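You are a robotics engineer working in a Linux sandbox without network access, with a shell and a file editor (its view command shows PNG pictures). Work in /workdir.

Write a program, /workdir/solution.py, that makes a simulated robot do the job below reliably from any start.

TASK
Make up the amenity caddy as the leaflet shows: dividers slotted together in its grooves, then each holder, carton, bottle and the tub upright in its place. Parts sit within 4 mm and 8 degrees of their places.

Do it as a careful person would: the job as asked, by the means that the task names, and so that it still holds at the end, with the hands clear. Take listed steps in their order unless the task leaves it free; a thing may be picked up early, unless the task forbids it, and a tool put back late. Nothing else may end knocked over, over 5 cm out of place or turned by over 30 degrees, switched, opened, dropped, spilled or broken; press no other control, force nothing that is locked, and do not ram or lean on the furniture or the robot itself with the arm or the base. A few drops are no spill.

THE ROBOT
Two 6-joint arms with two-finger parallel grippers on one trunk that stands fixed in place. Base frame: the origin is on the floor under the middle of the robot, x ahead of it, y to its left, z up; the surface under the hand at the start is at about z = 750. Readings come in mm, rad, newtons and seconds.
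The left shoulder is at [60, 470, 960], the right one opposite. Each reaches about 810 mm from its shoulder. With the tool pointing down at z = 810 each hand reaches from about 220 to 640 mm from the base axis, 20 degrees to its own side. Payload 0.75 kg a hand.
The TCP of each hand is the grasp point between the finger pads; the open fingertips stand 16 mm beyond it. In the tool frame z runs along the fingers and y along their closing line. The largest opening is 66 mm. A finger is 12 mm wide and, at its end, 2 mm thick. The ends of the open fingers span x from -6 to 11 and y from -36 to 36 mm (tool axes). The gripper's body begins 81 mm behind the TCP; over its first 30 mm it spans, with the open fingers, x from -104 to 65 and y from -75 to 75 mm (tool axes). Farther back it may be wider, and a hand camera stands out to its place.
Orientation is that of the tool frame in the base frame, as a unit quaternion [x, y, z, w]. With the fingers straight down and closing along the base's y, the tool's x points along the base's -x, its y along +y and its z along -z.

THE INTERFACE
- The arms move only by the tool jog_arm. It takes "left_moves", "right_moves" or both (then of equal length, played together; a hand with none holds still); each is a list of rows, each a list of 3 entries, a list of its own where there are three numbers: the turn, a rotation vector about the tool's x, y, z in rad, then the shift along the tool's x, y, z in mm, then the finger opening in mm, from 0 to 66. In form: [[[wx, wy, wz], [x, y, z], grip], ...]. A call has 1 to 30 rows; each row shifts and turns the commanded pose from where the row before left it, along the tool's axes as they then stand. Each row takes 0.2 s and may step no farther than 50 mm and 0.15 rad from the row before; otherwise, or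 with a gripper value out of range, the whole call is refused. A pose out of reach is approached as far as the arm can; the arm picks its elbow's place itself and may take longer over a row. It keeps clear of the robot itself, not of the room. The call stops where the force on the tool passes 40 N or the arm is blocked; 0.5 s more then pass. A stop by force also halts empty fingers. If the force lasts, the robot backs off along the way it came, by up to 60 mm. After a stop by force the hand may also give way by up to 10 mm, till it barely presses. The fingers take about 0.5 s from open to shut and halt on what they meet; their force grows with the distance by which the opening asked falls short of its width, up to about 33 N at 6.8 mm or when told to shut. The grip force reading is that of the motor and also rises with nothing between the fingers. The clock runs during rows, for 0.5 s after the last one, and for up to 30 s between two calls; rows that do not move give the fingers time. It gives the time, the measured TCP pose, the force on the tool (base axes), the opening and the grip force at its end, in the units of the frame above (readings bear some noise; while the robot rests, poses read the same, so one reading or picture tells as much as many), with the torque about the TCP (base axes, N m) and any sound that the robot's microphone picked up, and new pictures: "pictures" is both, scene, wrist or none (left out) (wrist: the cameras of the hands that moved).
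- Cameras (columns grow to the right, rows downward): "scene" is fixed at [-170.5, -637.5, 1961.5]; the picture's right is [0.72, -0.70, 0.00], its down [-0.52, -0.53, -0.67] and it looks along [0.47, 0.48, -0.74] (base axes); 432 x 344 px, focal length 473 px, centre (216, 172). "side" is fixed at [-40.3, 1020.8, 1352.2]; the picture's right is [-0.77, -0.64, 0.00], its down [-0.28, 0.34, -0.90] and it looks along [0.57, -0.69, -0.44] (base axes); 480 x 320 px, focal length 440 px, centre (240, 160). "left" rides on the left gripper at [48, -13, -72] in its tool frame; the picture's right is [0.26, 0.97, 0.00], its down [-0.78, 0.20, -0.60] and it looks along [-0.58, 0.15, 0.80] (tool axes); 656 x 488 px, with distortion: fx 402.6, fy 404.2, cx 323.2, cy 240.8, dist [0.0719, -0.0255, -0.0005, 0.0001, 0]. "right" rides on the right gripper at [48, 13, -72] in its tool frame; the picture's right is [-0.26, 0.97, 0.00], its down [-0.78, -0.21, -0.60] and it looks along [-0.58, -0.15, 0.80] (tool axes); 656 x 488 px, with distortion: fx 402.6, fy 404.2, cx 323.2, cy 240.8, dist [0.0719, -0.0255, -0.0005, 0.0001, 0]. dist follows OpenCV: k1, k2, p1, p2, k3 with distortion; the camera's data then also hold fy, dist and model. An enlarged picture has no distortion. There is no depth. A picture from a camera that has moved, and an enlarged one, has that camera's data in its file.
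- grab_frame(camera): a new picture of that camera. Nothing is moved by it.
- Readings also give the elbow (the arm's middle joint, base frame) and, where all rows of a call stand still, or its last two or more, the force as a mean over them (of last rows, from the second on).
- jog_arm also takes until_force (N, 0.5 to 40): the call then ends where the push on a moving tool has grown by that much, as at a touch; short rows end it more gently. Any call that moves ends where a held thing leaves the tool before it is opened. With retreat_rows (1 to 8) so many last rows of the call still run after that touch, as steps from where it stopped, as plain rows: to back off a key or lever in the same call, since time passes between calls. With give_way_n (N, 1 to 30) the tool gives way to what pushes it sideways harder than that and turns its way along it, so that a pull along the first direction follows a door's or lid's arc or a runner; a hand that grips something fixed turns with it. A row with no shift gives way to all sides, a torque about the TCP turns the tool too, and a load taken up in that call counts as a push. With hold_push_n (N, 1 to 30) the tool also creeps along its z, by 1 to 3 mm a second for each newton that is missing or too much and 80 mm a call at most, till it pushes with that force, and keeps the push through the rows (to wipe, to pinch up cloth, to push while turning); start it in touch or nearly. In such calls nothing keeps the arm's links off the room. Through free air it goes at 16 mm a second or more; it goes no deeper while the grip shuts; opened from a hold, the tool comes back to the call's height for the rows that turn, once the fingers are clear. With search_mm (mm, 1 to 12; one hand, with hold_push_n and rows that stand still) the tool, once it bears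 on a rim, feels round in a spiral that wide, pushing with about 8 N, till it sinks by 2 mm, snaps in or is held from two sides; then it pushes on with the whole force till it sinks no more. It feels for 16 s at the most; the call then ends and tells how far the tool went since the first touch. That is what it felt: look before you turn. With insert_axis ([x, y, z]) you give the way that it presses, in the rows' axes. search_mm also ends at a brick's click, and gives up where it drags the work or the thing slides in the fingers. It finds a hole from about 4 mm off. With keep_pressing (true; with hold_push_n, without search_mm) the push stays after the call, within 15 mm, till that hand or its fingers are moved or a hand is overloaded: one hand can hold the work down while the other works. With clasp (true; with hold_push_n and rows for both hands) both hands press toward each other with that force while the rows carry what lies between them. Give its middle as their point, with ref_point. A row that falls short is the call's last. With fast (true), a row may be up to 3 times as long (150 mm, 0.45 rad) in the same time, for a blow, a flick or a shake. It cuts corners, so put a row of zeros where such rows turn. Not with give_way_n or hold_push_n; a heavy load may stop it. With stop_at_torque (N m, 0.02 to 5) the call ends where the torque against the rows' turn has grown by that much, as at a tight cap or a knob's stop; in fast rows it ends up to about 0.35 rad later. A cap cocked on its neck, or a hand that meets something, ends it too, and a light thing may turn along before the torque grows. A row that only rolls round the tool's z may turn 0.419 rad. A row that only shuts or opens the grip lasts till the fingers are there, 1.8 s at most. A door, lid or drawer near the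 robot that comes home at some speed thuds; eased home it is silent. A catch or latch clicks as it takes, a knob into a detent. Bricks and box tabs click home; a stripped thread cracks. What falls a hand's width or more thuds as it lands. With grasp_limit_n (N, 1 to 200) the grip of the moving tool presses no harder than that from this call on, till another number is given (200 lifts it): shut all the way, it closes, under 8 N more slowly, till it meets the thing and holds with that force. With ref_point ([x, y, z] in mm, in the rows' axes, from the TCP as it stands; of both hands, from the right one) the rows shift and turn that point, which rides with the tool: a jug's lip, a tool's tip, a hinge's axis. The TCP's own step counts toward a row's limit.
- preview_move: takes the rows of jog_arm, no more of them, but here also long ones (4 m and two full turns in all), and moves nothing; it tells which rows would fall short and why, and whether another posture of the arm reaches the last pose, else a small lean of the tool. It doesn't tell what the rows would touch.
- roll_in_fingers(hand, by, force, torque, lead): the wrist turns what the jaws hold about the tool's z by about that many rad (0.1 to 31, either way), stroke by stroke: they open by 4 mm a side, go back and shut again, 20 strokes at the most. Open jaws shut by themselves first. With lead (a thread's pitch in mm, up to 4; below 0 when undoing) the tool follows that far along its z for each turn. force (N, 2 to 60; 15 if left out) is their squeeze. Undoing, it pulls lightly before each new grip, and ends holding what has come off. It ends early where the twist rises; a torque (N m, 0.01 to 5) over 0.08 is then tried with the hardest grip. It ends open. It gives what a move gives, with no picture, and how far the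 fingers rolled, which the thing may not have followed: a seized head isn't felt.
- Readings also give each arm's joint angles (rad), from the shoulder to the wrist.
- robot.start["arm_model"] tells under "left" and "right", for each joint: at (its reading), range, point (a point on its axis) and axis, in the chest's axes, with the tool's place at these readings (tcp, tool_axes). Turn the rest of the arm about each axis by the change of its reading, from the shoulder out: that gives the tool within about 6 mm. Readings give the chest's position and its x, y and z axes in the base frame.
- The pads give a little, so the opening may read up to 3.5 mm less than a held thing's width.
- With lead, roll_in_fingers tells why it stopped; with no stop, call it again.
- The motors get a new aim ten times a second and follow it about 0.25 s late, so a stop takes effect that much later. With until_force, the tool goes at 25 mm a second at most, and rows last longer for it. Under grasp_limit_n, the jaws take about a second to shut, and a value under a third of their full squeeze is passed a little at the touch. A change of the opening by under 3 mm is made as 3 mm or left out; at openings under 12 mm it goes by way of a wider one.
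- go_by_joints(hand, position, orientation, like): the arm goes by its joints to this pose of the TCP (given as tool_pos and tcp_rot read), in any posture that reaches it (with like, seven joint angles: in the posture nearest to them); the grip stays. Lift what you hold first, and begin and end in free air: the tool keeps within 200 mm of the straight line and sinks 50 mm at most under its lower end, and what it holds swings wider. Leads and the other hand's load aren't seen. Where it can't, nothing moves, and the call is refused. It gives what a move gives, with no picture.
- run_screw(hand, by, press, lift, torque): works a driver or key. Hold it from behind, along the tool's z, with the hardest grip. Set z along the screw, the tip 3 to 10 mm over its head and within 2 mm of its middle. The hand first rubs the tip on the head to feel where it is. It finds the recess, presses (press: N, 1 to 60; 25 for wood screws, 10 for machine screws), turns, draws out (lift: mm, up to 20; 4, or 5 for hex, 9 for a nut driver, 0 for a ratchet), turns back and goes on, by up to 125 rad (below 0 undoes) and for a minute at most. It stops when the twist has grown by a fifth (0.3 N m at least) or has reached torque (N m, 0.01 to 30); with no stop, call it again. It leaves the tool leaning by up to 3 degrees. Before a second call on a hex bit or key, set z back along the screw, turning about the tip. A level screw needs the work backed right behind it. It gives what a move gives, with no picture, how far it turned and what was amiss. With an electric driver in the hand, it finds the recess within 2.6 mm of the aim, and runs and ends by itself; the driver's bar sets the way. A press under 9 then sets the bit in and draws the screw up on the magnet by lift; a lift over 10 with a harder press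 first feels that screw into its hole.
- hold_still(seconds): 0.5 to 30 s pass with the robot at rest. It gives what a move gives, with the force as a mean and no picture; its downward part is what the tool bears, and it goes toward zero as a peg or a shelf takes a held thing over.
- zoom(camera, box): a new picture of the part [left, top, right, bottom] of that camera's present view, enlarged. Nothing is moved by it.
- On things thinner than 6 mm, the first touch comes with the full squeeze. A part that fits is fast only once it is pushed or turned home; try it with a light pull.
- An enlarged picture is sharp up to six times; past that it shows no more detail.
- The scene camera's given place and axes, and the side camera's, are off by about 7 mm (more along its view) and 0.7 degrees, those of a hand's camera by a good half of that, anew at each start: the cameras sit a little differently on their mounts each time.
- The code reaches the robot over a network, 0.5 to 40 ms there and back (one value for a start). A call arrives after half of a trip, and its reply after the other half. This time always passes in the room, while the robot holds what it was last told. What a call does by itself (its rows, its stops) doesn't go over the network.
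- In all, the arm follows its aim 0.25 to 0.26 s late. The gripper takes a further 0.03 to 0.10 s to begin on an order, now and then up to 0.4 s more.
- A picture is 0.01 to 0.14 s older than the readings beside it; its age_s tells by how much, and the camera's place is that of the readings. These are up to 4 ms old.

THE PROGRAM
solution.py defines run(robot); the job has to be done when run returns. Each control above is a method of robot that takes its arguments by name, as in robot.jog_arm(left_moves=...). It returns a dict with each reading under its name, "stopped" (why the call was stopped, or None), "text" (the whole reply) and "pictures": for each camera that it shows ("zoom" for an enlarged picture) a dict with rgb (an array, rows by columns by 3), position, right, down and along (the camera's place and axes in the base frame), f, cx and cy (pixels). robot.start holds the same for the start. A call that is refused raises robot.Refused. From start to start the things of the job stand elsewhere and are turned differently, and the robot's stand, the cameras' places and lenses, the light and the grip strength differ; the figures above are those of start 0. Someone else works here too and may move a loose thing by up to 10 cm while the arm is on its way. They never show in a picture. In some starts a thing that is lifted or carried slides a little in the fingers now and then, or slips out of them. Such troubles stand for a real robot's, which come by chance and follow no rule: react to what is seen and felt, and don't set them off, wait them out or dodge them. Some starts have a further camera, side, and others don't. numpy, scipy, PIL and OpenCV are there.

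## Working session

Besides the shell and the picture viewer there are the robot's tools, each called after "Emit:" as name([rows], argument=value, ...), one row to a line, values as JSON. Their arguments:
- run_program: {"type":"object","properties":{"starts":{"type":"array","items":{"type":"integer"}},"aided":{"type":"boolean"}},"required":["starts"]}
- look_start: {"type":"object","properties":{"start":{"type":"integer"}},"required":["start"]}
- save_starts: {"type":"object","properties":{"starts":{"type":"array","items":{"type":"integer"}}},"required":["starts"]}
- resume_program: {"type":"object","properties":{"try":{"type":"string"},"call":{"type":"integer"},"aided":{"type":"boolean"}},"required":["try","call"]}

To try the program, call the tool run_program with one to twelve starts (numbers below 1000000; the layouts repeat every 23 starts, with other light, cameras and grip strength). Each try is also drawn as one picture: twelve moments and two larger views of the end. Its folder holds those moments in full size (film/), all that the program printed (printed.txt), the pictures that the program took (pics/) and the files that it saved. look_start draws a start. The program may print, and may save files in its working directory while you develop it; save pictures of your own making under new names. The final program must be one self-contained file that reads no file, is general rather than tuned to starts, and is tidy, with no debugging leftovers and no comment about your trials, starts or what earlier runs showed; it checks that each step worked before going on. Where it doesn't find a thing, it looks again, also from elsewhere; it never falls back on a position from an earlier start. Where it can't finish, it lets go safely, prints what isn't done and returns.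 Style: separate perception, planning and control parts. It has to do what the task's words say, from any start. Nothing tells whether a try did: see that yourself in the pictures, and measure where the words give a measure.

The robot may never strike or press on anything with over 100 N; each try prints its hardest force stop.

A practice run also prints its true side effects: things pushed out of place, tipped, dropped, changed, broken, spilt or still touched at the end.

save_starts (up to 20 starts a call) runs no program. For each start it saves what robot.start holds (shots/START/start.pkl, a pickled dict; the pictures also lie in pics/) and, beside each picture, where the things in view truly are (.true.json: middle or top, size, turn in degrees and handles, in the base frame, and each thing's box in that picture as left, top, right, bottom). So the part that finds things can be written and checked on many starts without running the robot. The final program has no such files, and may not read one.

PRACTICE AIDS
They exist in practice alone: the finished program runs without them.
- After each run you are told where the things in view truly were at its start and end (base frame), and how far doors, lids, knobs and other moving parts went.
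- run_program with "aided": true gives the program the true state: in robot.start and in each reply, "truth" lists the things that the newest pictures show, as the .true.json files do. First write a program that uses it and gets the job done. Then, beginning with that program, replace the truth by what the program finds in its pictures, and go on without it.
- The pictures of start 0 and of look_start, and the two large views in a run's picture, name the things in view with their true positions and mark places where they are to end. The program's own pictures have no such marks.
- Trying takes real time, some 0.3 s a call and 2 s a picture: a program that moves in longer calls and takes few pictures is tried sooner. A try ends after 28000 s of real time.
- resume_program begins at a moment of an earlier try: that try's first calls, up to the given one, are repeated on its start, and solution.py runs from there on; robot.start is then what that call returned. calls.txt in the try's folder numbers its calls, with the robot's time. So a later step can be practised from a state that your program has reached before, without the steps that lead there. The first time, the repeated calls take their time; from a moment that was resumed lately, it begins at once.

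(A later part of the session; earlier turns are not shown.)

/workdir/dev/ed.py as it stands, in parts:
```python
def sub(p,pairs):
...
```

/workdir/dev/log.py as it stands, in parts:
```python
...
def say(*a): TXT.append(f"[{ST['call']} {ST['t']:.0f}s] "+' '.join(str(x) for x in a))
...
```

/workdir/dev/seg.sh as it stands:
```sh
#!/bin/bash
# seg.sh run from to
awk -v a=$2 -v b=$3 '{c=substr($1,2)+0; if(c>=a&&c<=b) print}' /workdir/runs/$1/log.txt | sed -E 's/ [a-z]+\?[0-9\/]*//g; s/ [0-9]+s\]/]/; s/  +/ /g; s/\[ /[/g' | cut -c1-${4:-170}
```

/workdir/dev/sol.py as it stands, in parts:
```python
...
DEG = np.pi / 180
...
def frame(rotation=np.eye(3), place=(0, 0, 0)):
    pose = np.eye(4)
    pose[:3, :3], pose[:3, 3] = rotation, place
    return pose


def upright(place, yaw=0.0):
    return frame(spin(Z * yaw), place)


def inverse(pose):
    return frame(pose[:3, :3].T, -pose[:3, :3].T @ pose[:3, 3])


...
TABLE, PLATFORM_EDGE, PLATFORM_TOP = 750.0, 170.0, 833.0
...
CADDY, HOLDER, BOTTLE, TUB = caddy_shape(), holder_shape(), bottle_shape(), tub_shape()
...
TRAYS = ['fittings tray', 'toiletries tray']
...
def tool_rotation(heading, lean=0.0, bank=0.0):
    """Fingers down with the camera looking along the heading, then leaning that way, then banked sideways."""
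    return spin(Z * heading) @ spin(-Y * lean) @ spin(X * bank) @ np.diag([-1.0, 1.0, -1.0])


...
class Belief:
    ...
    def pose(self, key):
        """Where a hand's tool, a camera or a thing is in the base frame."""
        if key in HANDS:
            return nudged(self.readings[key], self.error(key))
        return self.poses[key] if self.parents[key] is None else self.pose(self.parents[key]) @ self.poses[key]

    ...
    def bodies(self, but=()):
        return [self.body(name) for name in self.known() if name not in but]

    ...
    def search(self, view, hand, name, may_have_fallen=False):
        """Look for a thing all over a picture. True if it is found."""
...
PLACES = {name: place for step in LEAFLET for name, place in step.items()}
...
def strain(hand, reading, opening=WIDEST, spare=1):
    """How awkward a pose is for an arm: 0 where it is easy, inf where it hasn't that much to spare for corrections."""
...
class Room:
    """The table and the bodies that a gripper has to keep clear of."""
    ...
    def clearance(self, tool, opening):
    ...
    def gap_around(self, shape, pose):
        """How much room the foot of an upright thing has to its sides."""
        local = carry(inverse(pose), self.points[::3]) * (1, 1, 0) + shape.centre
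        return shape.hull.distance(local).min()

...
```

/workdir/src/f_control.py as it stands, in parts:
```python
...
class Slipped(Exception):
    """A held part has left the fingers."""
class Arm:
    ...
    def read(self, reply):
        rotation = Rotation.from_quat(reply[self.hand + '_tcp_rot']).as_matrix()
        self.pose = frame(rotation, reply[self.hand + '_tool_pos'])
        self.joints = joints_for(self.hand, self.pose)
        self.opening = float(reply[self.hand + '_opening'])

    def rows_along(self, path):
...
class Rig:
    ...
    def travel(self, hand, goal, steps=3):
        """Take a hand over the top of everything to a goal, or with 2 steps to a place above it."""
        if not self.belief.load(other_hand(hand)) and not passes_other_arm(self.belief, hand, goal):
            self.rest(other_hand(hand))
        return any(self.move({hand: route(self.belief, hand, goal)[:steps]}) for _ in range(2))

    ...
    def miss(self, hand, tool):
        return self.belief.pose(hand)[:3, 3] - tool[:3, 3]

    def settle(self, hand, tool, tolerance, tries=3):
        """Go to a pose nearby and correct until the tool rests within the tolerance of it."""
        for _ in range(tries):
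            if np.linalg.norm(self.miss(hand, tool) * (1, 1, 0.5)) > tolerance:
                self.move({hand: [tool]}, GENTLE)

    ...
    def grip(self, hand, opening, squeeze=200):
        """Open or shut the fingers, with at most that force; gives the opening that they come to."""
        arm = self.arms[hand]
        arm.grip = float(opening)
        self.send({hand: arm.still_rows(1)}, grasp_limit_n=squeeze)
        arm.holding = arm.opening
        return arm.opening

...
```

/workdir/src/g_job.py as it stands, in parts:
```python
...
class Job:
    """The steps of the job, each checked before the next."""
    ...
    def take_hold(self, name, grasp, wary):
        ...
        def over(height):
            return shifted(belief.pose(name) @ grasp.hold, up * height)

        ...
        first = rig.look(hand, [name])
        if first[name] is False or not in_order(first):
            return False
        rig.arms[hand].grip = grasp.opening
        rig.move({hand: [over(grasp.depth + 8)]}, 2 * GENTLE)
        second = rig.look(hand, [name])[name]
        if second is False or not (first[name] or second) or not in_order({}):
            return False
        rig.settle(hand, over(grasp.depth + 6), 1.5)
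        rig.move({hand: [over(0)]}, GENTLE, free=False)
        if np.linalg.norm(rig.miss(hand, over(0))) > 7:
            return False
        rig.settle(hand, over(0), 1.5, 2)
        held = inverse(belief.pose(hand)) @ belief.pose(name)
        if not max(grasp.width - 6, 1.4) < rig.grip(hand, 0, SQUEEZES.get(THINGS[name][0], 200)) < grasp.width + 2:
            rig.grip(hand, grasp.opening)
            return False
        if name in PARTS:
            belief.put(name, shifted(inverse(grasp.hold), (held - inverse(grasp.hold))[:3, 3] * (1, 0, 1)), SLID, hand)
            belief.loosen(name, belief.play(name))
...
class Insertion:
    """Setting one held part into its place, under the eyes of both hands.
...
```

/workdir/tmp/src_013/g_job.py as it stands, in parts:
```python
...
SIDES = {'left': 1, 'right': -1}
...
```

View /workdir/tmp/a.jpg

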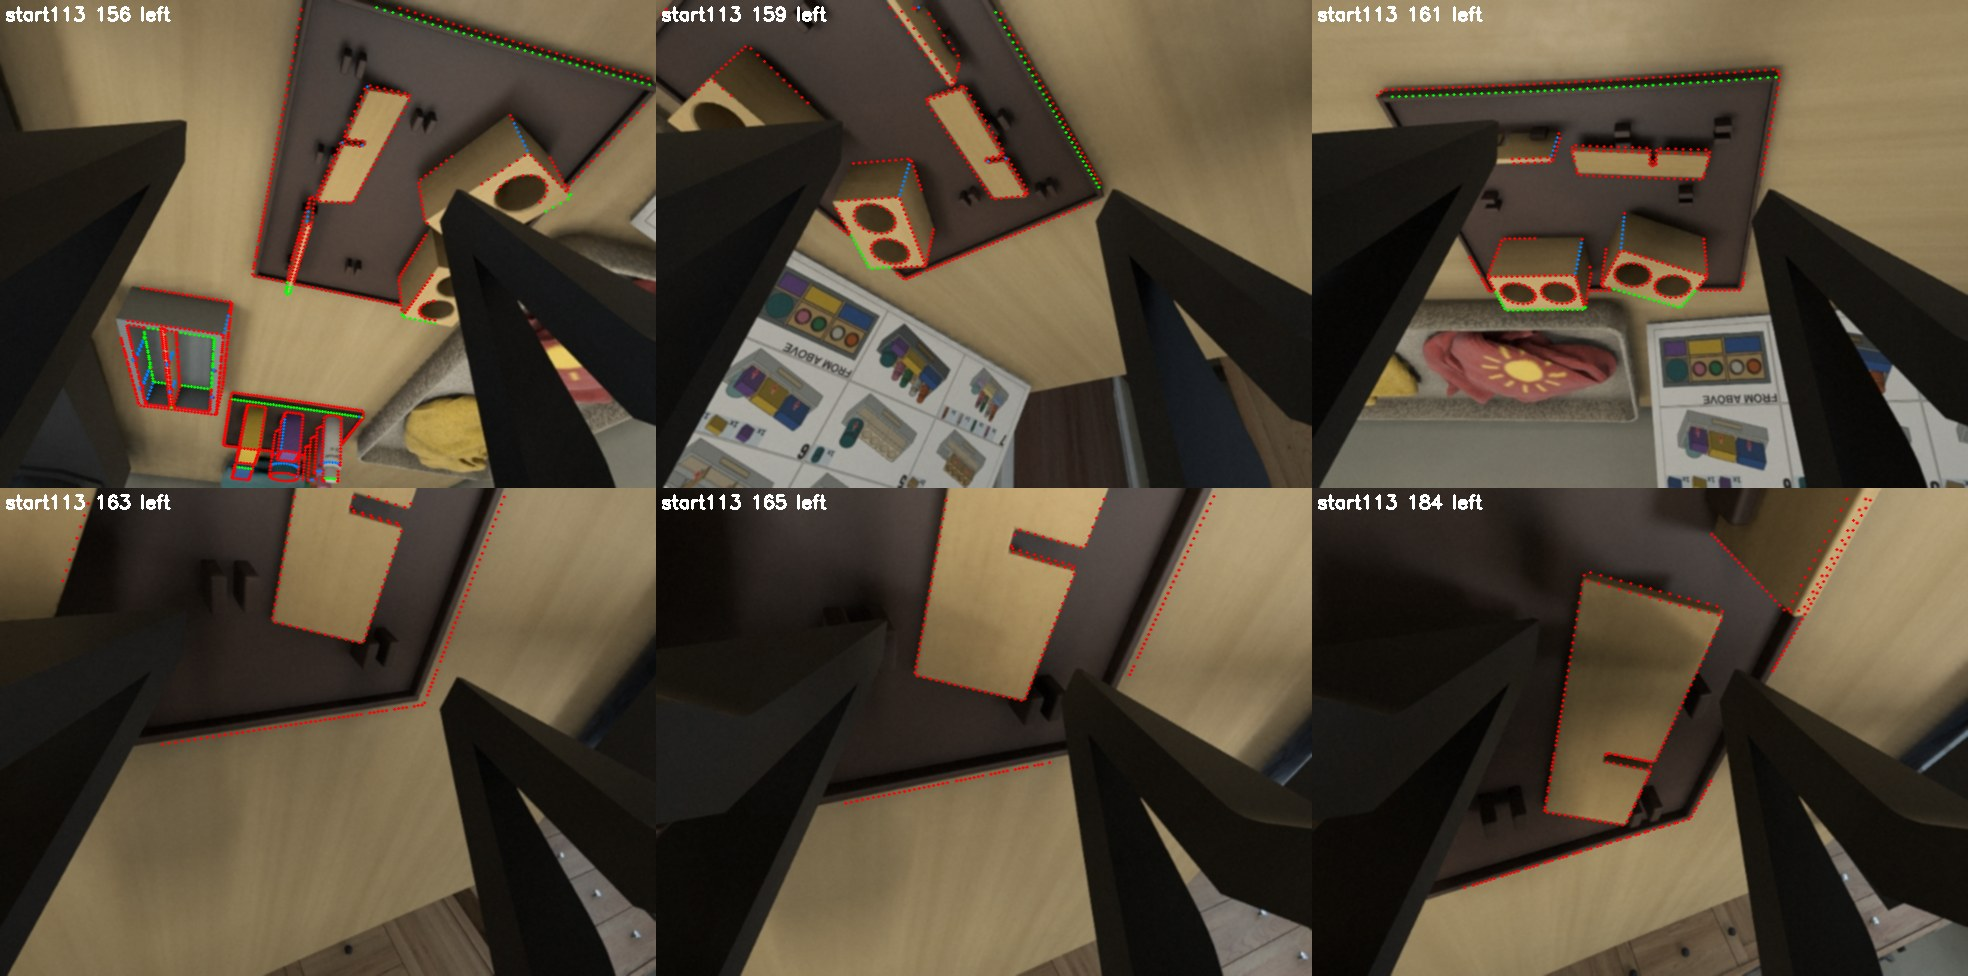

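```bash
cd /workdir && dev/seg.sh 021_start112 96 210 170 | grep -v TEXT | cut -c1-170 | head -150
```

```text
[96] grip l 48.0 -> 47.8 0.1
[97] mv l [309.9 82.5 1010.1] miss [1. 1.3 1.4] [0.1 -0.7 0.4] F [5.5 -6.9 -1.8] 
[98] mv l [330. 330. 980.] miss [1.2 0.2 1.7] [-0.3 -0.5 0.1] F [4.4 -1.4 1.8] 
[98] ## approach
[98] ## plan
[99] mv l [163. 71.9 905.8] miss [2.8 2.7 -2.3] [0.7 -0.8 0.2] F [-1.7 1. -0.1] 
[100] mv r [280.1 1.1 882.6] miss [-0.5 -0.2 -1.3] [-0.2 -0.1 0.2] F [-4.5 -10.8 -1. ] 
[101] look l caddy+85/244~17 lodi+87/87~6 totr+93/16 tub+78/18 condi+66/23~2
[102] look r caddy+79/142~2 lodi+72/51
[102] rel lodi caddy+lodi [8.1 1.1 86.3] tilt [0.8 -1.1] yaw -0.72 sd [0.48, 1.79, 1.21] h 84.1..88.5
[102] ## plan
[102] #FAILED approach
[102] ## put_down right
[103] mv l [330. 330. 980.] miss [-1.5 -0.1 -1.5] [0.4 0.2 0.1] F [-2.6 0.3 -3.3] 
[104] mv r [330.4 -409.9 808.3] miss [1.4 3.6 1.9] [1.1 -0.5 0.1] F [2. -0.4 3.4] 
[105] mv r [330.4 -409.9 779.3] miss [-0.8 2.3 0.9] [0.5 0.3 0.1] F [-0.1 -1. 8.9] C
[107] grip r 20.513676705446244 -> 20.8 0.1
[108] mv r [329.8 -406.2 836.6] miss [-0.5 1.5 0.8] [0.5 0.2 -0.1] F [-2.2 0.8 -7.9] 
[108] ## fetch long divider
[108] ## take_hold long divider
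[110] mv r [330. -443.1 850. ] miss [1.4 0.6 1.3] [0.2 -0.4 -0.1] F [2.1 0.8 -0.3] 
[111] look r right+92/59 lodi+66/149~8
[112] mv r [329.9 -437.6 808. ] miss [1.6 1.4 -0.3] [0.2 -0.2 -0.4] F [2.8 -0.8 3.5] 
[113] look r
[114] mv r [329.9 -437.6 806. ] miss [0.5 1.3 0.3] [0.2 -0. 0.1] F [2.3 1.5 3.8] 
[115] mv r [329.9 -437.6 784. ] miss [0.7 1.1 1.2] [0.1 -0.1 0.2] F [3.8 0.2 3.9] C
[116] grip r 0 -> 2.8 33.2
[117] mv r [330.4 -436.6 809.8] miss [0.3 0.4 0.7] [0.1 -0.4 -0.1] F [-0.9 -0.9 -6.7] 
[117] ## approach
[117] ## plan
[118] mv l [401.7 141.5 939.6] miss [0.2 0.6 -1.2] [0.5 0.2 0.3] F [-7.3 4.3 -1.6] 
[120] mv r [279.5 2.9 889. ] miss [4.8 -2.3 -0.9] [-0.8 -1.4 -0.8] F [-5.2 -12.9 -1.4] 
[121] look l caddy+90/288~5 lodi+82/95~3 deki+72/23 shca+87/73
[122] look r caddy+78/119 lodi+75/49~2
[122] rel lodi caddy+lodi [3.2 6.7 90.1] tilt [2.8 0.4] yaw -1.12 sd [0.59, 2.19, 1.29] h 89.1..91.2
[123] mv r [280. 3.6 837.5] miss [2.1 -0.3 1. ] [-0.4 -1. 0.3] F [1.6 3.1 3.2] 
[124] look l caddy+98/147 lodi+73/113 deki+73/23 shca+85/72
[125] look r caddy+77/107 lodi+71/48
[125] rel lodi caddy+lodi [0.3 2.9 40.5] tilt [0.8 -0. ] yaw 0.42 sd [0.14, 0.93, 0.45] h 40.4..40.5
[125] ## enter
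[126] mv r [280.1 3.4 834.6] miss [2. -1. 0.2] [-0.1 -0.6 0.2] F [1.3 3.6 2.8] 
[127] mv r [280.1 3.4 834.6] miss [0.4 -1. -1.1] [-0.3 -0.5 -0.2] F [-2.9 -8. 1.4] 
[128] stir r 1.2 miss [0.3 -1.5 -3. ] F [4.4 9.3 -1.4]
[129] look l caddy+94/206 lodi+80/109 deki+70/23 shca+89/72
[130] look r caddy+76/106 lodi+72/48
[130] rel lodi caddy+lodi [3.3 0.6 24.7] tilt [-0. -4.7] yaw -0.02 sd [0.11, 0.58, 0.3] h 14.9..34.4
[131] mv r [280.6 1.9 845. ] miss [-0.2 -1.6 -9.4] [-0.9 0.2 0.2] F [-0.6 -2.4 -5.1] 
[132] mv r [280. 2. 834.9] miss [1.6 -0.4 -0.1] [-0.1 -0.3 -0. ] F [5.8 13.3 -2.4] 
[133] mv r [280. 2. 834.9] miss [0.4 -2.1 0.1] [-0.4 -0.3 -0.1] F [3.8 4.5 -3.1] 
[134] stir r 1.5 miss [1.8 -1. 2.9] F [2.4 5.6 -2.9]
[135] look l caddy+98/202 lodi+76/109 deki+71/23 shca+86/72
[136] look r caddy+78/110 lodi+71/48
[136] rel lodi caddy+lodi [1.4 2. 30.3] tilt [0.6 -2.2] yaw -0.12 sd [0.13, 0.69, 0.28] h 25.6..34.9
[137] mv r [281.6 1.1 840.2] miss [1.3 0.1 1. ] [0.1 -0.4 0.1] F [0.2 0.9 -4.5] 
[138] mv r [280.1 0.9 835.1] miss [0.4 -0.7 1.2] [-0.2 -0.4 0.2] F [6. 12.3 -1.6] 
[139] stir r 1.8 miss [0.4 -1. 1.6] F [1.6 1.9 -3.6]
[140] look l caddy+97/203 lodi+78/108 deki+71/23 shca+86/72
[141] look r caddy+79/110 lodi+70/49
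[141] rel lodi caddy+lodi [2.2 0.5 29.2] tilt [0.2 -2.5] yaw -0.11 sd [0.12, 0.57, 0.27] h 24.0..34.4
[142] mv r [280.4 -0.1 840.8] miss [1.1 -1. 0.1] [-0.3 -0.2 -0. ] F [-1.4 -1.9 -5.6] 
[143] mv r [280. 0.4 835.1] miss [0.7 -0.6 2.4] [0.4 -0.2 0.1] F [5.4 11. -0.1] 
[144] mv r [280. 0.4 835.1] miss [1.4 -0.3 1.1] [0.1 -0.3 0. ] F [-4.7 -10.7 1.8] 
[145] stir r 2.1 miss [0.9 -1.2 -0.6] F [4.3 3.5 -3. ]
[146] look l caddy+97/202 lodi+77/103~2 deki+71/23 shca+88/72
[147] look r caddy+79/110 lodi+71/51
[147] rel lodi caddy+lodi [3.1 0.7 25.4] tilt [0.3 -4.5] yaw -0.12 sd [0.11, 0.57, 0.27] h 16.0..34.8
[148] mv r [280.7 -0.8 846.7] miss [1.3 -0.6 -2.7] [-0.2 -0.2 -0.5] F [-0.1 -0.8 -5.2] 
[149] mv r [280.2 -0.9 836.7] miss [0.3 -0.4 -0.4] [-0.2 -0.1 -0.1] F [5.8 10.9 -1.7] 
[150] stir r 2.4 miss [0.5 -0.2 -0.1] F [1.8 4.6 -3. ]
[151] look l caddy+97/201 lodi+75/104 deki+71/23 shca+88/71
[152] look r caddy+81/124 lodi+70/52
[152] rel lodi caddy+lodi [1.3 0.2 27.6] tilt [0.4 -3.4] yaw -0.02 sd [0.11, 0.61, 0.27] h 20.5..34.7
[153] mv r [280.2 -0.9 844.3] miss [0.1 0.4 -0.5] [0.3 -0.2 0.1] F [-1.8 -1.4 -5.1] 
[154] mv r [280.3 -2. 836.6] miss [0.1 -0.5 0.2] [0. 0.1 -0.3] F [4.8 11.2 -1.8] 
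[155] stir r 2.4 miss [1.3 0.1 0.1] F [4.4 7.7 -3.4]
[156] look l caddy+98/201 lodi+75/101 deki+72/23 shca+86/71
[157] look r caddy+82/132 lodi+71/53
[157] rel lodi caddy+lodi [1. 0.6 27.6] tilt [0.2 -3.3] yaw -0.12 sd [0.11, 0.55, 0.27] h 20.7..34.5
[158] mv r [280.9 -1.7 844. ] miss [0.5 -0.8 -0.6] [-0.2 -0.2 0.1] F [-0.9 -1.4 -5.7] 
[158] #FAILED enter
[159] mv r [281.4 -2.5 851.3] miss [0.2 0.3 1.3] [0.1 -0.1 -0. ] F [-0.4 -1.2 -5.5] 
[159] ## approach
[159] ## plan
[160] mv l [402.2 141.9 939.5] miss [0.4 -0.2 -3.8] [0.6 0.4 -0. ] F [1.3 -0.4 -1. ] 
[161] mv r [280.5 -3.1 859.8] miss [0.3 0.2 1.2] [0. -0.2 -0.1] F [6. 9.4 -2.2] 
[162] look l caddy+86/201 lodi+81/106 shca+90/42
[163] look r caddy+82/173 lodi+71/53
[163] rel lodi caddy+lodi [-0.9 1.3 60.7] tilt [0.4 0.1] yaw 0.09 sd [0.18, 0.61, 0.27] h 60.5..60.8
[163] ## plan
[163] #FAILED approach
[163] ## put_down right
[164] mv l [330. 330. 980.] miss [1.7 -1.3 1.3] [-0.3 -0.4 -0.2] F [2.5 -2.5 0.3] 
[165] mv r [330.4 -295.3 814.7] miss [-0.3 2.4 1.6] [0.9 -0. -0.1] F [2.1 -0.9 3.7] 
[166] mv r [330.4 -295.3 785.7] miss [-0.3 1.7 0.7] [0.3 0.2 -0.1] F [-2.6 -0.9 4.1] C
[168] grip r 22.0 -> 21.8 0.0
[169] mv r [330. -292. 843.2] miss [1.4 1.1 4.8] [0.9 -0.5 -0.1] F [-0.6 -0.7 -6. ] 
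[169] ## fetch long divider
[169] ## take_hold long divider
[171] mv r [330. -323.1 850. ] miss [0.6 0.4 -1.4] [-0. -0.2 -0.2] F [1. -0.8 3.8] 
[172] look r lodi+81/148~7
[173] mv r [329.2 -317.7 808. ] miss [0.6 0.6 -0.1] [-0.1 0.2 -0.3] F [3.1 0.7 4.4] 
[174] look r lodi+57/196
[175] mv r [329. -317.8 806. ] miss [-0.3 0.2 0.5] [-0. -0. 0.1] F [2.4 1.3 3.8] 
[176] mv r [329. -317.8 784. ] miss [-0.2 0.6 0.5] [0.4 0.2 0.1] F [1.3 2.6 4.2] C
[177] grip r 0 -> 2.8 33.3
[178] mv r [329.2 -317.3 809.2] miss [1.8 0.9 1.1] [0.4 -0.6 -0.2] F [0.1 -0.9 -6.1] 
[178] ## approach
[178] ## plan
[179] mv l [402.3 141.2 939.5] miss [0.7 1.4 -2.9] [0.9 0.2 0.4] F [-0.4 0.3 -0.3] 
[181] mv r [280.2 3. 888.1] miss [1. -1.6 -3.3] [-0.8 -0.8 0.1] F [-4.9 -12.8 -1.6] 
[182] look l caddy+90/292 lodi+79/100 shca+93/38~2
[183] look r caddy+77/124 lodi+77/48
[183] rel lodi caddy+lodi [2.1 2.7 87.4] tilt [1.9 0.3] yaw -0.24 sd [0.54, 2.15, 1.05] h 86.8..88.1
[184] mv r [280.2 3.9 835.8] miss [0.1 -0.2 -1.2] [-0.2 -0.5 -0. ] F [-0.3 1.8 2.7] 
[185] look l caddy+97/156 lodi+88/121 shca+95/38
[186] look r caddy+76/108 lodi+73/49
[186] rel lodi caddy+lodi [-0.1 0.2 38.2] tilt [0.5 -0. ] yaw -0.08 sd [0.13, 0.73, 0.4] h 38.1..38.3
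[186] ## enter
[187] stir r 1.2 miss [0.7 -0.1 -1.3] F [5.9 9.6 -1.4]
[188] look l caddy+90/194 lodi+94/118 shca+96/38
[189] look r caddy+76/104 lodi+68/48
[189] rel lodi caddy+lodi [-1.1 0.7 27.4] tilt [-0. 3.4] yaw -0.34 sd [0.13, 0.43, 0.29] h 20.2..34.6
[190] mv r [281.1 3.5 839.6] miss [0.2 -1.1 -7.8] [-0.7 0.2 -0.2] F [0.3 -1. -4.5] 
[191] mv r [280.3 4.5 831.8] miss [0.9 -1. -0.2] [-0.1 -0.4 -0.1] F [-5.6 -12.9 0. ] 
[192] mv r [280.3 4.5 831.8] miss [0.7 -0.7 -0.1] [-0.1 -0.4 -0.1] F [-5.4 -12.6 0.5] 
[193] stir r 1.5 miss [0.1 0.6 0. ] F [5.1 12.1 -1.7]
[194] look l caddy+95/193 lodi+95/123 shca+95/38
[195] look r caddy+75/107 lodi+71/48
[195] rel lodi caddy+lodi [-0. -0. 28.5] tilt [-0.3 -1.2] yaw -0.07 sd [0.12, 0.5, 0.28] h 26.0..31.0
[195] ## lower
[195] ## sink 21
[196] mv r [280.4 4.4 816.2] miss [-0.1 0.4 1.1] [0.1 -0. -0.1] F [3.3 8.7 -2.6] C
[198] look l caddy+95/195 lodi+95/122 shca+95/38
[199] look r caddy+75/102 lodi+76/48
[199] rel lodi caddy+lodi [-0.8 0.1 22.6] tilt [-0.2 -0.1] yaw -0.03 sd [0.11, 0.47, 0.26] h 22.3..22.8
[199] ## sink 11
[200] mv r [280.2 4. 810. ] miss [-0.1 0.9 -0.3] [-0. 0.1 -0.1] F [1. 3.4 3.6] C
[201] mv r [280.2 4. 806.4] miss [0.1 0.6 0.2] [-0. 0.1 -0. ] F [1.4 3.5 3.6] C
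[203] look l caddy+94/188 lodi+93/109 shca+94/38
[204] look r caddy+70/92 lodi+82/48
[204] rel lodi caddy+lodi [-0.9 0. 11.3] tilt [-0.1 -0.1] yaw -0.06 sd [0.1, 0.54, 0.27] h 11.1..11.4
[204] ## sink 0
[205] mv r [280.3 3.6 798.5] miss [-0. 0.8 -0.1] [0. -0.1 -0.1] F [1.6 3.7 2.8] C
[206] mv r [280.3 3.6 792.2] miss [-0.2 0.6 2.9] [0. -0.1 -0.1] F [1.9 5.4 12. ] C
[208] look l caddy+88/199 lodi+92/96 shca+95/38
[209] look r caddy+63/81 lodi+74/30~2
[209] rel lodi caddy+lodi [-0.8 -0.2 -0.2] tilt [-0.5 0.2] yaw -0.10 sd [0.23, 0.6, 0.29] h -0.7..0.2
[209] ## release
[210] grip r 16.0 -> 15.8 0.0
```

```bash
cd /workdir && python3 - <<'EOF'
import re,glob,numpy as np
M=[]
for f in sorted(glob.glob('runs/01[678]_start*/log.txt')):
    L=[l for l in open(f) if 'TEXT' not in l]
    for i,l in enumerate(L):
        if '## take_hold' in l:
            looks=[j for j in range(i,min(i+10,len(L))) if ' look ' in L[j]]
            if len(looks)>=2 and ' mv ' in L[looks[1]-1]:
                m=re.search(r'miss \[(.*?)\].*F \[(.*?)\]',L[looks[1]-1])
                M.append(np.r_[np.array(m[1].split(),float),np.array(m[2].split(),float)])
M=np.array(M); print(len(M)); 
print(np.percentile(np.linalg.norm(M[:,:3],axis=1),[50,90,99,100]), np.percentile(M[:,2],[50,90,99,100]), np.percentile(M[:,5],[50,90,99,100]))
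EOF
```

```text
440
[ 3.30301643  6.21553994 10.53215881 19.4345054 ] [ 0.2    3.     7.276 11.6  ] [2.95  3.9   4.622 5.5  ]
```

```bash
cd /workdir && python3 - <<'EOF'
import re,glob,numpy as np
M=[]
for f in sorted(glob.glob('runs/01[678]_start*/log.txt')):
    step=''
    for l in open(f):
        if '## ' in l: step=l.split('## ')[1].split()[0]
        m=re.search(r' mv .*miss \[(.*?)\].*F \[(.*?)\] *(C?)',l)
        if m and not m[3]:
            F=np.array(m[2].split(),float); M.append(F[2])
            if F[2]>9: print(f[5:18],step,l.strip())
print(len(M),np.percentile(M,[50,90,99,99.9,100]))
EOF
```

```text
016_start20/l put_down [401 580s]  mv r [ 510.3 -440.   835.2] miss [2.6 2.1 7.9] [ 0.7 -0.8  0.2] F [ 0.2 -0.2 14.2]
016_start31/l put_down [380 562s]  mv r [ 510.6 -440.   832.4] miss [-1.4  2.1  6.6] [ 0.5 -0.8  0.1] F [-2.7 -0.3 12.5]
5553 [-0.9     3.2     4.2     5.1448 14.2   ]
```

```bash
cd /workdir && python3 - <<'EOF'
import sys; sys.path.insert(0,'dev')
from ed import sub
sub('f_control.py',[("""        self.opening = float(reply[self.hand + '_opening'])
""","""        self.opening, self.upward_force = float(reply[self.hand + '_opening']), reply[self.hand + '_force'][2]
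"""),
("""    def settle(self, hand, tool, tolerance, tries=3):
        \"\"\"Go to a pose nearby and correct until the tool rests within the tolerance of it.\"\"\"
        for _ in range(tries):
            if np.linalg.norm(self.miss(hand, tool) * (1, 1, 0.5)) > tolerance:
""","""    def held_up(self, hand, tool):
        \"\"\"Whether a hand has come down on something short of a pose.\"\"\"
        return self.miss(hand, tool)[2] > 3 and self.arms[hand].upward_force > 12

    def settle(self, hand, tool, tolerance, tries=3):
        \"\"\"Go to a pose nearby and correct until the tool rests within the tolerance of it.\"\"\"
        for _ in range(tries):
            if np.linalg.norm(self.miss(hand, tool) * (1, 1, 0.5)) > tolerance and not self.held_up(hand, tool):
""")])
sub('g_job.py',[("""        rig.settle(hand, over(grasp.depth + 6), 1.5)
        rig.move""","""        rig.settle(hand, over(grasp.depth + 6), 1.5)
        if rig.held_up(hand, over(grasp.depth + 6)):
            return False
        rig.move""")])
EOF
cat > dev/x7.py <<'EOF'
# topple holders and bottles once after lifting, in a shortened job
_once=set(); _r=Insertion.run; _rng=[None]
DROP=['first holder','shampoo','conditioner']
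for _n in ['second holder','tub','soap','shower cap','dental kit','shower gel','lotion']: PLACES.pop(_n)
def _run_ins(self):
    rig,belief,h,name=self.rig,self.belief,self.hand,self.name
    if _rng[0] is None: _rng[0]=np.random.default_rng(int(abs(rig.robot.start['left_tool_pos'][0]*10+rig.robot.start['right_tool_pos'][1]*7)))
    rng=_rng[0]
    if name in DROP and name not in _once:
        _once.add(name)
        room=Room(belief.bodies(but=[name]+TRAYS)); here=belief.pose(h); best=None
        for _ in range(3000):
            spot=np.array([rng.uniform(330,480),rng.uniform(150,460)*SIDES[h],TABLE])
            if room.gap_around(BOTTLE,upright(spot))<55: continue
            part=frame(tool_rotation(rng.uniform(-np.pi,np.pi),0,rng.choice([-1,1])*55*DEG)@(here[:3,:3].T@belief.pose(name)[:3,:3]),spot+Z*60)
            tool=part@inverse(belief.poses[name])
            if strain(h,tool,spare=2)<3 and Room(belief.bodies(but=[name])).clearance(tool,66)>15: best=tool; break
        if best is None: print('no topple',name); return _r(self)
        rig.travel(h,best)
        say('DROP',name,belief.pose(name)[:3,3]); print('DROP',name)
        rig.grip(h,66); raise Slipped(h)
    return _r(self)
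Insertion.run=_run_ins
Job.push_caddy_back=lambda *a: None
EOF
./build.sh dev/log.py dev/x7.py && python3 -c "import solution"
```

```text
(no output)
```

Emit:
run_program(starts=[116,117,118,119])

```text
start 116: the program ran to its end; ended at 548 s after 357 calls; force stops 0; side effects: none; picture: runs/022_start116/film.png
truly, at the start (base frame, mm): amenity caddy middle [524.0, 47.0, 772.0], turned -98.0 degrees; long divider middle [462.0, 340.0, 772.0], turned -90.0 degrees; short divider middle [402.0, 408.0, 772.0], turned -90.0 degrees; short divider middle [402.0, 272.0, 772.0], turned -90.0 degrees; bottle holder middle [542.0, 400.0, 779.0], turned -90.0 degrees; bottle holder middle [563.0, 256.0, 779.0], turned -87.0 degrees; orange shampoo bottle middle [487.0, -240.0, 802.0], turned -53.0 degrees; white conditioner bottle middle [550.0, -158.0, 802.0], turned -90.0 degrees; green shower gel bottle middle [547.0, -302.0, 802.0], turned -66.0 degrees; pink lotion bottle middle [550.0, -216.0, 802.0], turned -90.0 degrees; blue dental kit carton middle [412.0, -300.0, 789.0], turned -90.0 degrees; yellow shower cap carton middle [412.0, -190.0, 789.0], turned -90.0 degrees; purple soap carton middle [472.0, -167.0, 786.0], turned -66.0 degrees; teal cotton pad tub middle [480.0, -300.0, 792.0], turned -90.0 degrees; fittings tray middle [480.0, 340.0, 759.0], turned -90.0 degrees; toiletries tray middle [480.0, -245.0, 755.0], turned -90.0 degrees
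truly, at the end (base frame, mm): amenity caddy middle [288.0, 3.0, 772.0], turned -89.0 degrees; long divider middle [278.0, 3.0, 777.0], turned -89.0 degrees; short divider middle [288.0, 33.0, 777.0], turned 1.0 degrees; short divider middle [289.0, -55.0, 777.0], turned 1.0 degrees; bottle holder middle [542.0, 400.0, 779.0], turned -90.0 degrees; bottle holder middle [308.0, 78.0, 784.0], turned -88.0 degrees; orange shampoo bottle middle [308.0, 97.0, 813.0], turned -173.0 degrees; white conditioner bottle middle [308.0, 58.0, 813.0], turned 9.0 degrees; green shower gel bottle middle [547.0, -302.0, 802.0], turned -66.0 degrees; pink lotion bottle middle [550.0, -216.0, 802.0], turned -90.0 degrees; blue dental kit carton middle [412.0, -290.0, 789.0], turned -95.0 degrees; yellow shower cap carton middle [412.0, -190.0, 789.0], turned -90.0 degrees; purple soap carton middle [472.0, -167.0, 786.0], turned -66.0 degrees; teal cotton pad tub middle [480.0, -300.0, 792.0], turned -90.0 degrees; fittings tray middle [481.0, 340.0, 759.0], turned -90.0 degrees; toiletries tray middle [480.0, -245.0, 755.0], turned -90.0 degrees
DROP first holder
DROP shampoo
DROP conditioner
calls 357 pics 122 sim 548s real 1609s cpu 53s

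start 117: the program ran to its end; ended at 672 s after 420 calls; force stops 0; side effects: none; picture: runs/022_start117/film.png
truly, at the start (base frame, mm): amenity caddy middle [522.0, 29.0, 772.0], turned -87.0 degrees; long divider middle [467.0, 344.0, 772.0], turned -92.0 degrees; short divider middle [409.0, 414.0, 772.0], turned -92.0 degrees; short divider middle [405.0, 278.0, 772.0], turned -92.0 degrees; bottle holder middle [528.0, 427.0, 779.0], turned -118.0 degrees; bottle holder middle [545.0, 282.0, 779.0], turned -92.0 degrees; orange shampoo bottle middle [556.0, -274.0, 802.0], turned -2.0 degrees; white conditioner bottle middle [558.0, -178.0, 802.0], turned -91.0 degrees; green shower gel bottle middle [554.0, -352.0, 802.0], turned -91.0 degrees; pink lotion bottle middle [498.0, -176.0, 802.0], turned -117.0 degrees; blue dental kit carton middle [416.0, -316.0, 789.0], turned -91.0 degrees; yellow shower cap carton middle [419.0, -206.0, 789.0], turned -91.0 degrees; purple soap carton middle [497.0, -247.0, 786.0], turned 72.0 degrees; teal cotton pad tub middle [484.0, -318.0, 792.0], turned -91.0 degrees; fittings tray middle [485.0, 344.0, 759.0], turned -92.0 degrees; toiletries tray middle [486.0, -263.0, 755.0], turned -91.0 degrees
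truly, at the end (base frame, mm): amenity caddy middle [310.0, 33.0, 772.0], turned -88.0 degrees; long divider middle [300.0, 33.0, 777.0], turned -89.0 degrees; short divider middle [309.0, 62.0, 777.0], turned 2.0 degrees; short divider middle [311.0, -26.0, 777.0], turned 2.0 degrees; bottle holder middle [528.0, 427.0, 779.0], turned -118.0 degrees; bottle holder middle [329.0, 105.0, 784.0], turned -88.0 degrees; orange shampoo bottle middle [329.0, 125.0, 813.0], turned -126.0 degrees; white conditioner bottle middle [330.0, 86.0, 813.0], turned 47.0 degrees; green shower gel bottle middle [553.0, -356.0, 802.0], turned -91.0 degrees; pink lotion bottle middle [497.0, -180.0, 802.0], turned -117.0 degrees; blue dental kit carton middle [414.0, -322.0, 789.0], turned -93.0 degrees; yellow shower cap carton middle [418.0, -212.0, 789.0], turned -91.0 degrees; purple soap carton middle [496.0, -252.0, 786.0], turned 72.0 degrees; teal cotton pad tub middle [484.0, -322.0, 792.0], turned -91.0 degrees; fittings tray middle [485.0, 344.0, 759.0], turned -92.0 degrees; toiletries tray middle [485.0, -268.0, 755.0], turned -91.0 degrees
DROP first holder
DROP shampoo
DROP conditioner
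calls 420 pics 148 sim 672s real 2028s cpu 61s

start 118: the program ran to its end; ended at 710 s after 383 calls; force stops 0; side effects: none; picture: runs/022_start118/film.png
truly, at the start (base frame, mm): amenity caddy middle [526.0, -13.0, 772.0], turned 90.0 degrees; long divider middle [467.0, 291.0, 772.0], turned -89.0 degrees; short divider middle [405.0, 358.0, 772.0], turned -89.0 degrees; short divider middle [408.0, 222.0, 772.0], turned -89.0 degrees; bottle holder middle [531.0, 350.0, 779.0], turned -98.0 degrees; bottle holder middle [547.0, 232.0, 779.0], turned -89.0 degrees; orange shampoo bottle middle [550.0, -324.0, 802.0], turned -90.0 degrees; white conditioner bottle middle [550.0, -208.0, 802.0], turned -90.0 degrees; green shower gel bottle middle [550.0, -382.0, 802.0], turned -90.0 degrees; pink lotion bottle middle [550.0, -266.0, 802.0], turned -90.0 degrees; blue dental kit carton middle [412.0, -350.0, 789.0], turned -90.0 degrees; yellow shower cap carton middle [412.0, -240.0, 789.0], turned -90.0 degrees; purple soap carton middle [472.0, -227.0, 786.0], turned -138.0 degrees; teal cotton pad tub middle [480.0, -350.0, 792.0], turned -90.0 degrees; toiletries tray middle [480.0, -295.0, 755.0], turned -90.0 degrees; fittings tray middle [484.0, 291.0, 759.0], turned -89.0 degrees
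truly, at the end (base frame, mm): amenity caddy middle [306.0, -9.0, 772.0], turned 91.0 degrees; long divider middle [316.0, -9.0, 777.0], turned 91.0 degrees; short divider middle [307.0, -39.0, 777.0], turned -179.0 degrees; short divider middle [306.0, 49.0, 777.0], turned -179.0 degrees; bottle holder middle [530.0, 349.0, 779.0], turned -98.0 degrees; bottle holder middle [289.0, -84.0, 784.0], turned 92.0 degrees; orange shampoo bottle middle [347.0, -499.0, 765.0], turned -157.0 degrees; white conditioner bottle middle [550.0, -208.0, 802.0], turned -90.0 degrees; green shower gel bottle middle [550.0, -382.0, 802.0], turned -90.0 degrees; pink lotion bottle middle [550.0, -266.0, 802.0], turned -90.0 degrees; blue dental kit carton middle [412.0, -350.0, 789.0], turned -90.0 degrees; yellow shower cap carton middle [412.0, -240.0, 789.0], turned -90.0 degrees; purple soap carton middle [472.0, -227.0, 786.0], turned -138.0 degrees; teal cotton pad tub middle [480.0, -350.0, 792.0], turned -90.0 degrees; toiletries tray middle [480.0, -295.0, 755.0], turned -90.0 degrees; fittings tray middle [484.0, 291.0, 759.0], turned -89.0 degrees
DROP first holder
DROP shampoo
Not done: could not pick up the shampoo. Parts not in their places: shampoo, conditioner
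calls 383 pics 144 sim 710s real 1925s cpu 93s

start 119: the program ran to its end; ended at 555 s after 297 calls; force stops 2, the hardest at 41 N; side effects: none; picture: runs/022_start119/film.png
truly, at the start (base frame, mm): amenity caddy middle [533.0, 143.0, 772.0], turned -93.0 degrees; long divider middle [464.0, 435.0, 772.0], turned -90.0 degrees; short divider middle [404.0, 503.0, 772.0], turned -90.0 degrees; short divider middle [403.0, 367.0, 772.0], turned -90.0 degrees; bottle holder middle [546.0, 510.0, 779.0], turned -18.0 degrees; bottle holder middle [525.0, 394.0, 779.0], turned -100.0 degrees; orange shampoo bottle middle [550.0, -174.0, 802.0], turned -90.0 degrees; white conditioner bottle middle [550.0, -58.0, 802.0], turned -90.0 degrees; green shower gel bottle middle [550.0, -232.0, 802.0], turned -90.0 degrees; pink lotion bottle middle [550.0, -116.0, 802.0], turned -90.0 degrees; blue dental kit carton middle [412.0, -200.0, 789.0], turned -90.0 degrees; yellow shower cap carton middle [412.0, -90.0, 789.0], turned -90.0 degrees; purple soap carton middle [487.0, -65.0, 786.0], turned -139.0 degrees; teal cotton pad tub middle [472.0, -151.0, 792.0], turned -11.0 degrees; toiletries tray middle [480.0, -145.0, 755.0], turned -90.0 degrees; fittings tray middle [482.0, 435.0, 759.0], turned -91.0 degrees
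truly, at the end (base frame, mm): amenity caddy middle [295.0, 5.0, 772.0], turned -91.0 degrees; long divider middle [285.0, 5.0, 777.0], turned -91.0 degrees; short divider middle [296.0, 35.0, 777.0], turned 0.0 degrees; short divider middle [295.0, -53.0, 777.0], turned -1.0 degrees; bottle holder middle [546.0, 510.0, 779.0], turned -18.0 degrees; bottle holder middle [459.0, 283.0, 782.0], turned 180.0 degrees; orange shampoo bottle middle [550.0, -174.0, 802.0], turned -90.0 degrees; white conditioner bottle middle [550.0, -58.0, 802.0], turned -90.0 degrees; green shower gel bottle middle [550.0, -232.0, 802.0], turned -90.0 degrees; pink lotion bottle middle [550.0, -116.0, 802.0], turned -90.0 degrees; blue dental kit carton middle [412.0, -200.0, 789.0], turned -90.0 degrees; yellow shower cap carton middle [412.0, -90.0, 789.0], turned -90.0 degrees; purple soap carton middle [487.0, -65.0, 786.0], turned -139.0 degrees; teal cotton pad tub middle [472.0, -151.0, 792.0], turned -11.0 degrees; folded teal t-shirt middle [505.0, -448.0, 781.0], turned -89.0 degrees; fittings tray middle [482.0, 435.0, 759.0], turned -90.0 degrees
DROP first holder
Not done: did not find the second holder. Parts not in their places: first holder, shampoo, conditioner
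calls 297 pics 103 sim 555s real 1552s cpu 132s
```

```bash
cd /workdir; for s in 116 117 118 119; do echo == $s; grep -E "DROP|search .* True|study|hand_over|FAILED|STOPPED|## (take_hold|release|put_down|lose)| grip " runs/022_start$s/log.txt | awk '/DROP/{f=1} f' | cut -c1-130; done
```

```text
== 116
[191 260s] DROP first holder [333.6 276.9 811.8]
[192 262s]  grip l 66 -> 65.7 0.1
[192 262s] ## lose first holder
[195 274s] search fiho True [352.2 272.6 750. ] 147 t0 
[197 278s] ## take_hold first holder
[205 289s]  grip l 0 -> 53.1 32.7
[223 312s] ## release
[224 314s]  grip l 59.0 -> 59.1 0.0
[227 315s] ## take_hold shampoo
[236 332s]  grip r 0 -> 30.0 19.1
[238 338s] DROP shampoo [ 392.9 -437.1  810.3]
[239 340s]  grip r 66 -> 66.0 0.1
[239 340s] ## lose shampoo
[241 344s] search shamp True [ 425.4 -442.9  767.7] 95 t86 [  0.    0.  -38.6 -38.6]
[243 348s] ## study shampoo
[250 365s] ## take_hold shampoo
[260 378s]  grip r 0 -> 29.7 19.4
[261 380s] ## hand_over shampoo
[263 385s] ## take_hold shampoo
[270 395s]  grip l 0 -> 29.1 19.2
[271 396s]  grip r 45.0 -> 44.7 0.0
[293 427s] ## release
[294 429s]  grip l 43.0 -> 43.2 0.1
[297 431s] ## take_hold conditioner
[305 442s]  grip r 0 -> 30.0 19.9
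[308 452s] DROP conditioner [ 378.3 -415.9  808.7]
[309 453s]  grip r 66 -> 66.0 0.0
[309 453s] ## lose conditioner
[312 462s] search condi True [ 273.  -459.1  762.4] 84 t91 [  0.    0.  -99.2 -99.2]
[314 466s] ## study conditioner
[316 470s] ## lose dental kit
[316 470s] ## lose shower cap
[316 470s] ## lose soap
[316 470s] search deki True [ 418.6 -252.7  755. ] 86 t0 
[316 470s] search shca True [ 425.4 -127.6  750. ] 93 t0 
[316 470s] search soap True [ 486.7 -110.7  755. ] 115 t0 
[320 482s] ## lose dental kit
[320 482s] search deki True [ 414.5 -293.2  755. ] 84 t0 
[320 482s] ## take_hold conditioner
[327 495s]  grip r 0 -> 30.0 19.0
[349 530s] ## release
[350 532s]  grip r 43.0 -> 42.9 0.1
[356 543s] ## lose shower cap
[356 543s] ## lose soap
[356 543s] search shca True [ 415.5 -194.5  755. ] 90 t0 
[356 543s] search soap True [ 475.2 -171.5  755. ] 114 t0 
== 117
[188 257s] DROP first holder [403.1 402.8 810.3]
[189 258s]  grip l 66 -> 65.8 0.2
[189 258s] ## lose first holder
[192 268s] search fiho True [434.5 398.8 755. ] 45 t0 
[194 273s] ## take_hold first holder
[202 285s]  grip l 0 -> 52.8 26.4
[221 311s] ## release
[222 313s]  grip l 59.32116671216454 -> 59.8 0.0
[225 314s] ## take_hold shampoo
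[232 326s]  grip r 0 -> 29.1 21.4
[235 339s] DROP shampoo [ 477.9 -444.7  810.8]
[236 340s]  grip r 66 -> 66.0 0.0
[236 340s] ## lose shampoo
[240 353s] search shamp True [ 461.3 -405.1  762. ] -35 t91 [  0.    0.  -84.6 -84.6]
[242 357s] ## study shampoo
[249 373s] ## take_hold shampoo
[256 386s]  grip r 0 -> 33.5 20.6
[257 388s]  grip r 45.0 -> 44.7 0.0
[257 388s] #FAILED take_hold
[260 393s] ## study shampoo
[267 411s] ## take_hold shampoo
[274 423s]  grip r 0 -> 33.0 20.8
[275 425s]  grip r 45.0 -> 45.0 0.1
[275 425s] #FAILED take_hold
[278 430s] ## study shampoo
[285 447s] ## take_hold shampoo
[291 455s]  grip r 0 -> 29.9 20.8
[292 456s] ## hand_over shampoo
[294 462s] ## take_hold shampoo
[301 473s]  grip l 0 -> 29.1 21.3
[302 474s]  grip r 45.0 -> 44.7 0.1
[342 536s] ## release
[343 538s]  grip l 43.0 -> 43.2 0.0
[346 540s] ## take_hold conditioner
[355 552s]  grip r 0 -> 29.4 20.4
[358 565s] DROP conditioner [ 330.  -183.1  811.9]
[359 566s]  grip r 66 -> 66.0 0.0
[359 566s] ## lose conditioner
[363 576s] search condi True [ 354.  -224.7  767.6] 76 t93 [  0.   0. -76. -76.]
[365 579s] ## study conditioner
[372 596s] ## take_hold conditioner
[378 604s]  grip r 0 -> 29.4 19.7
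[379 606s] ## hand_over conditioner
[382 614s] ## take_hold conditioner
[389 624s]  grip l 0 -> 29.9 21.6
[390 625s]  grip r 45.0 -> 45.5 0.0
[412 657s] ## release
[413 659s]  grip l 39.85195514767763 -> 39.8 0.1
== 118
[166 241s] DROP first holder [353.7 340.8 810.8]
[167 242s]  grip l 66 -> 66.0 0.0
[167 242s] ## lose first holder
[170 251s] search fiho True [525.7 151.3 764.5] -179 t73 [0.8 0.8 0.  0. ]
[172 256s] ## lose first holder
[178 274s] search fiho True [ 441.9 -135.4  803.2] -1 t124 [0.6 0.6 0.  0. ]
[181 282s] ## lose first holder
[184 293s] search fiho True [362.  344.4 750. ] 12 t0 
[186 300s] ## take_hold first holder
[196 315s]  grip l 0 -> 52.8 29.8
[215 344s] ## release
[216 346s]  grip l 59.0 -> 58.7 0.1
[219 348s] ## take_hold shampoo
[229 364s]  grip r 0 -> 30.0 17.3
[231 371s] DROP shampoo [ 351.7 -442.1  811.2]
[232 372s]  grip r 66 -> 66.0 0.1
[232 372s] ## lose shampoo
[235 382s] search shamp True [ 329.2 -457.   765.2] 124 t91 [  0.    0.  -41.3 -41.3]
[237 387s] ## lose toiletries tray
[237 387s] ## lose tub
[237 387s] ## lose dental kit
[237 387s] ## lose shower cap
[237 387s] ## lose soap
[237 387s] ## lose shampoo
[237 387s] search deki True [ 488.3 -315.1  755. ] 90 t0 
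[237 387s] search shca True [ 488.4 -194.8  755. ] 88 t0 
[237 387s] search shamp True [ 380.6 -435.4  775. ] -72 t86 [  0.    0.  -36.7 -36.7]
[239 394s] ## lose dental kit
[239 394s] ## lose shower cap
[239 394s] ## lose shampoo
[239 394s] search deki True [ 410.6 -352.6  755. ] 91 t0 
[239 394s] search shca True [ 410.2 -242.9  755. ] 90 t0 
[239 394s] search shamp True [ 326.2 -455.8  768.8] -147 t90 [  0.   0. -44. -44.]
[239 394s] search totr True [ 479.4 -297.7  749.9] 90 t0 
[241 403s] search tub True [ 481.3 -352.9  755. ] 0 t0 
[243 409s] search soap True [ 472.5 -229.8  755. ] 42 t0 
[245 412s] ## study shampoo
[252 429s] ## lose conditioner
[254 434s] search condi True [ 551.5 -209.   755. ] -0 t0 
[256 437s] ## take_hold shampoo
[262 450s] #FAILED take_hold
[266 459s] ## study shampoo
[273 476s] ## lose conditioner
[275 482s] search condi True [ 552.6 -208.8  755. ] -0 t0 
[277 484s] ## take_hold shampoo
[284 498s] #FAILED take_hold
[287 504s] ## study shampoo
[294 521s] ## lose conditioner
[296 526s] search condi True [ 552.9 -207.9  755. ] -0 t0 
[298 529s] ## take_hold shampoo
[303 540s] #FAILED take_hold
[306 546s] ## study shampoo
[313 561s] ## lose conditioner
[315 566s] search condi True [ 553.  -207.5  755. ] -0 t0 
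[317 568s] ## take_hold shampoo
[322 579s] #FAILED take_hold
[326 588s] ## study shampoo
[333 605s] ## lose conditioner
[335 611s] search condi True [ 552.6 -207.3  755. ] -0 t0 
[337 613s] ## take_hold shampoo
[343 625s] #FAILED take_hold
[346 631s] ## study shampoo
[353 648s] ## lose conditioner
[355 653s] search condi True [ 553.3 -206.9  755. ] 0 t0 
[357 656s] ## take_hold shampoo
[362 667s] #FAILED take_hold
[365 672s] ## study shampoo
[372 687s] ## take_hold shampoo
[378 698s] #FAILED take_hold
== 119
[232 341s] DROP first holder [456.1 316.9 808.4]
[233 342s]  grip l 66 -> 65.5 0.2
[233 342s] ## lose first holder
[238 358s] search fiho True [443.  588.8 755.6] -0 t64 [0.9 0.9 0.  0. ]
[240 365s] ## lose first holder
[242 373s] ## lose fittings tray
[242 373s] ## lose second holder
[242 373s] search fiho True [497.2 561.3 755. ] 164 t0 
[244 383s] ## lose first holder
[244 383s] search fiho True [535.1 546.1 755. ] 163 t0 
[244 383s] search seho True [396.3 313.7 795.2] -165 t114 [0. 0. 0. 0.]
[246 389s] ## lose second holder
[250 401s] ## lose first holder
[254 419s] search fiho True [541.9 550.3 755. ] -15 t0 
[258 433s] search seho True [487.  599.1 781.5] -178 t62 [ 0.   0.  -3.7 -3.7]
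[260 440s] ## lose second holder
[264 452s] ## lose first holder
[266 463s] search fiho True [484.2 564.6 755. ] 165 t0 
[266 463s] search seho True [421.2 577.3 804.1] 6 t77 [   0.     0.  -145.6 -145.6]
[268 472s] ## lose second holder
[272 487s] ## lose dental kit
[272 487s] ## lose shower cap
[272 487s] search shca True [ 412.  -119.9  755. ] 93 t0 
[274 493s] ## lose shower cap
[274 493s] search shca True [408.2 -94.6 755. ] 90 t0 
[277 504s] search deki True [ 410.1 -205.3  755. ] 90 t0 
[282 524s] STOPPED stopped in row 7 (right hand): the arm was blocked; the commanded pose is now the measured one
[284 527s] STOPPED stopped in row 5 (right hand): the arm was blocked; the commanded pose is now the measured one
[287 534s] STOPPED stopped in row 5 (right hand): the arm was blocked (upper arm on something outside); the commanded pose is now 
[289 537s] STOPPED stopped in row 5 (right hand): the arm was blocked (upper arm on something outside); the commanded pose is now 
[292 544s] STOPPED stopped in row 19 (right hand): the force on the tool passed its limit at 40 N (the readings are from after the
[294 547s] STOPPED stopped in row 4 (right hand): the force on the tool passed its limit at 41 N (the readings are from after the 
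```

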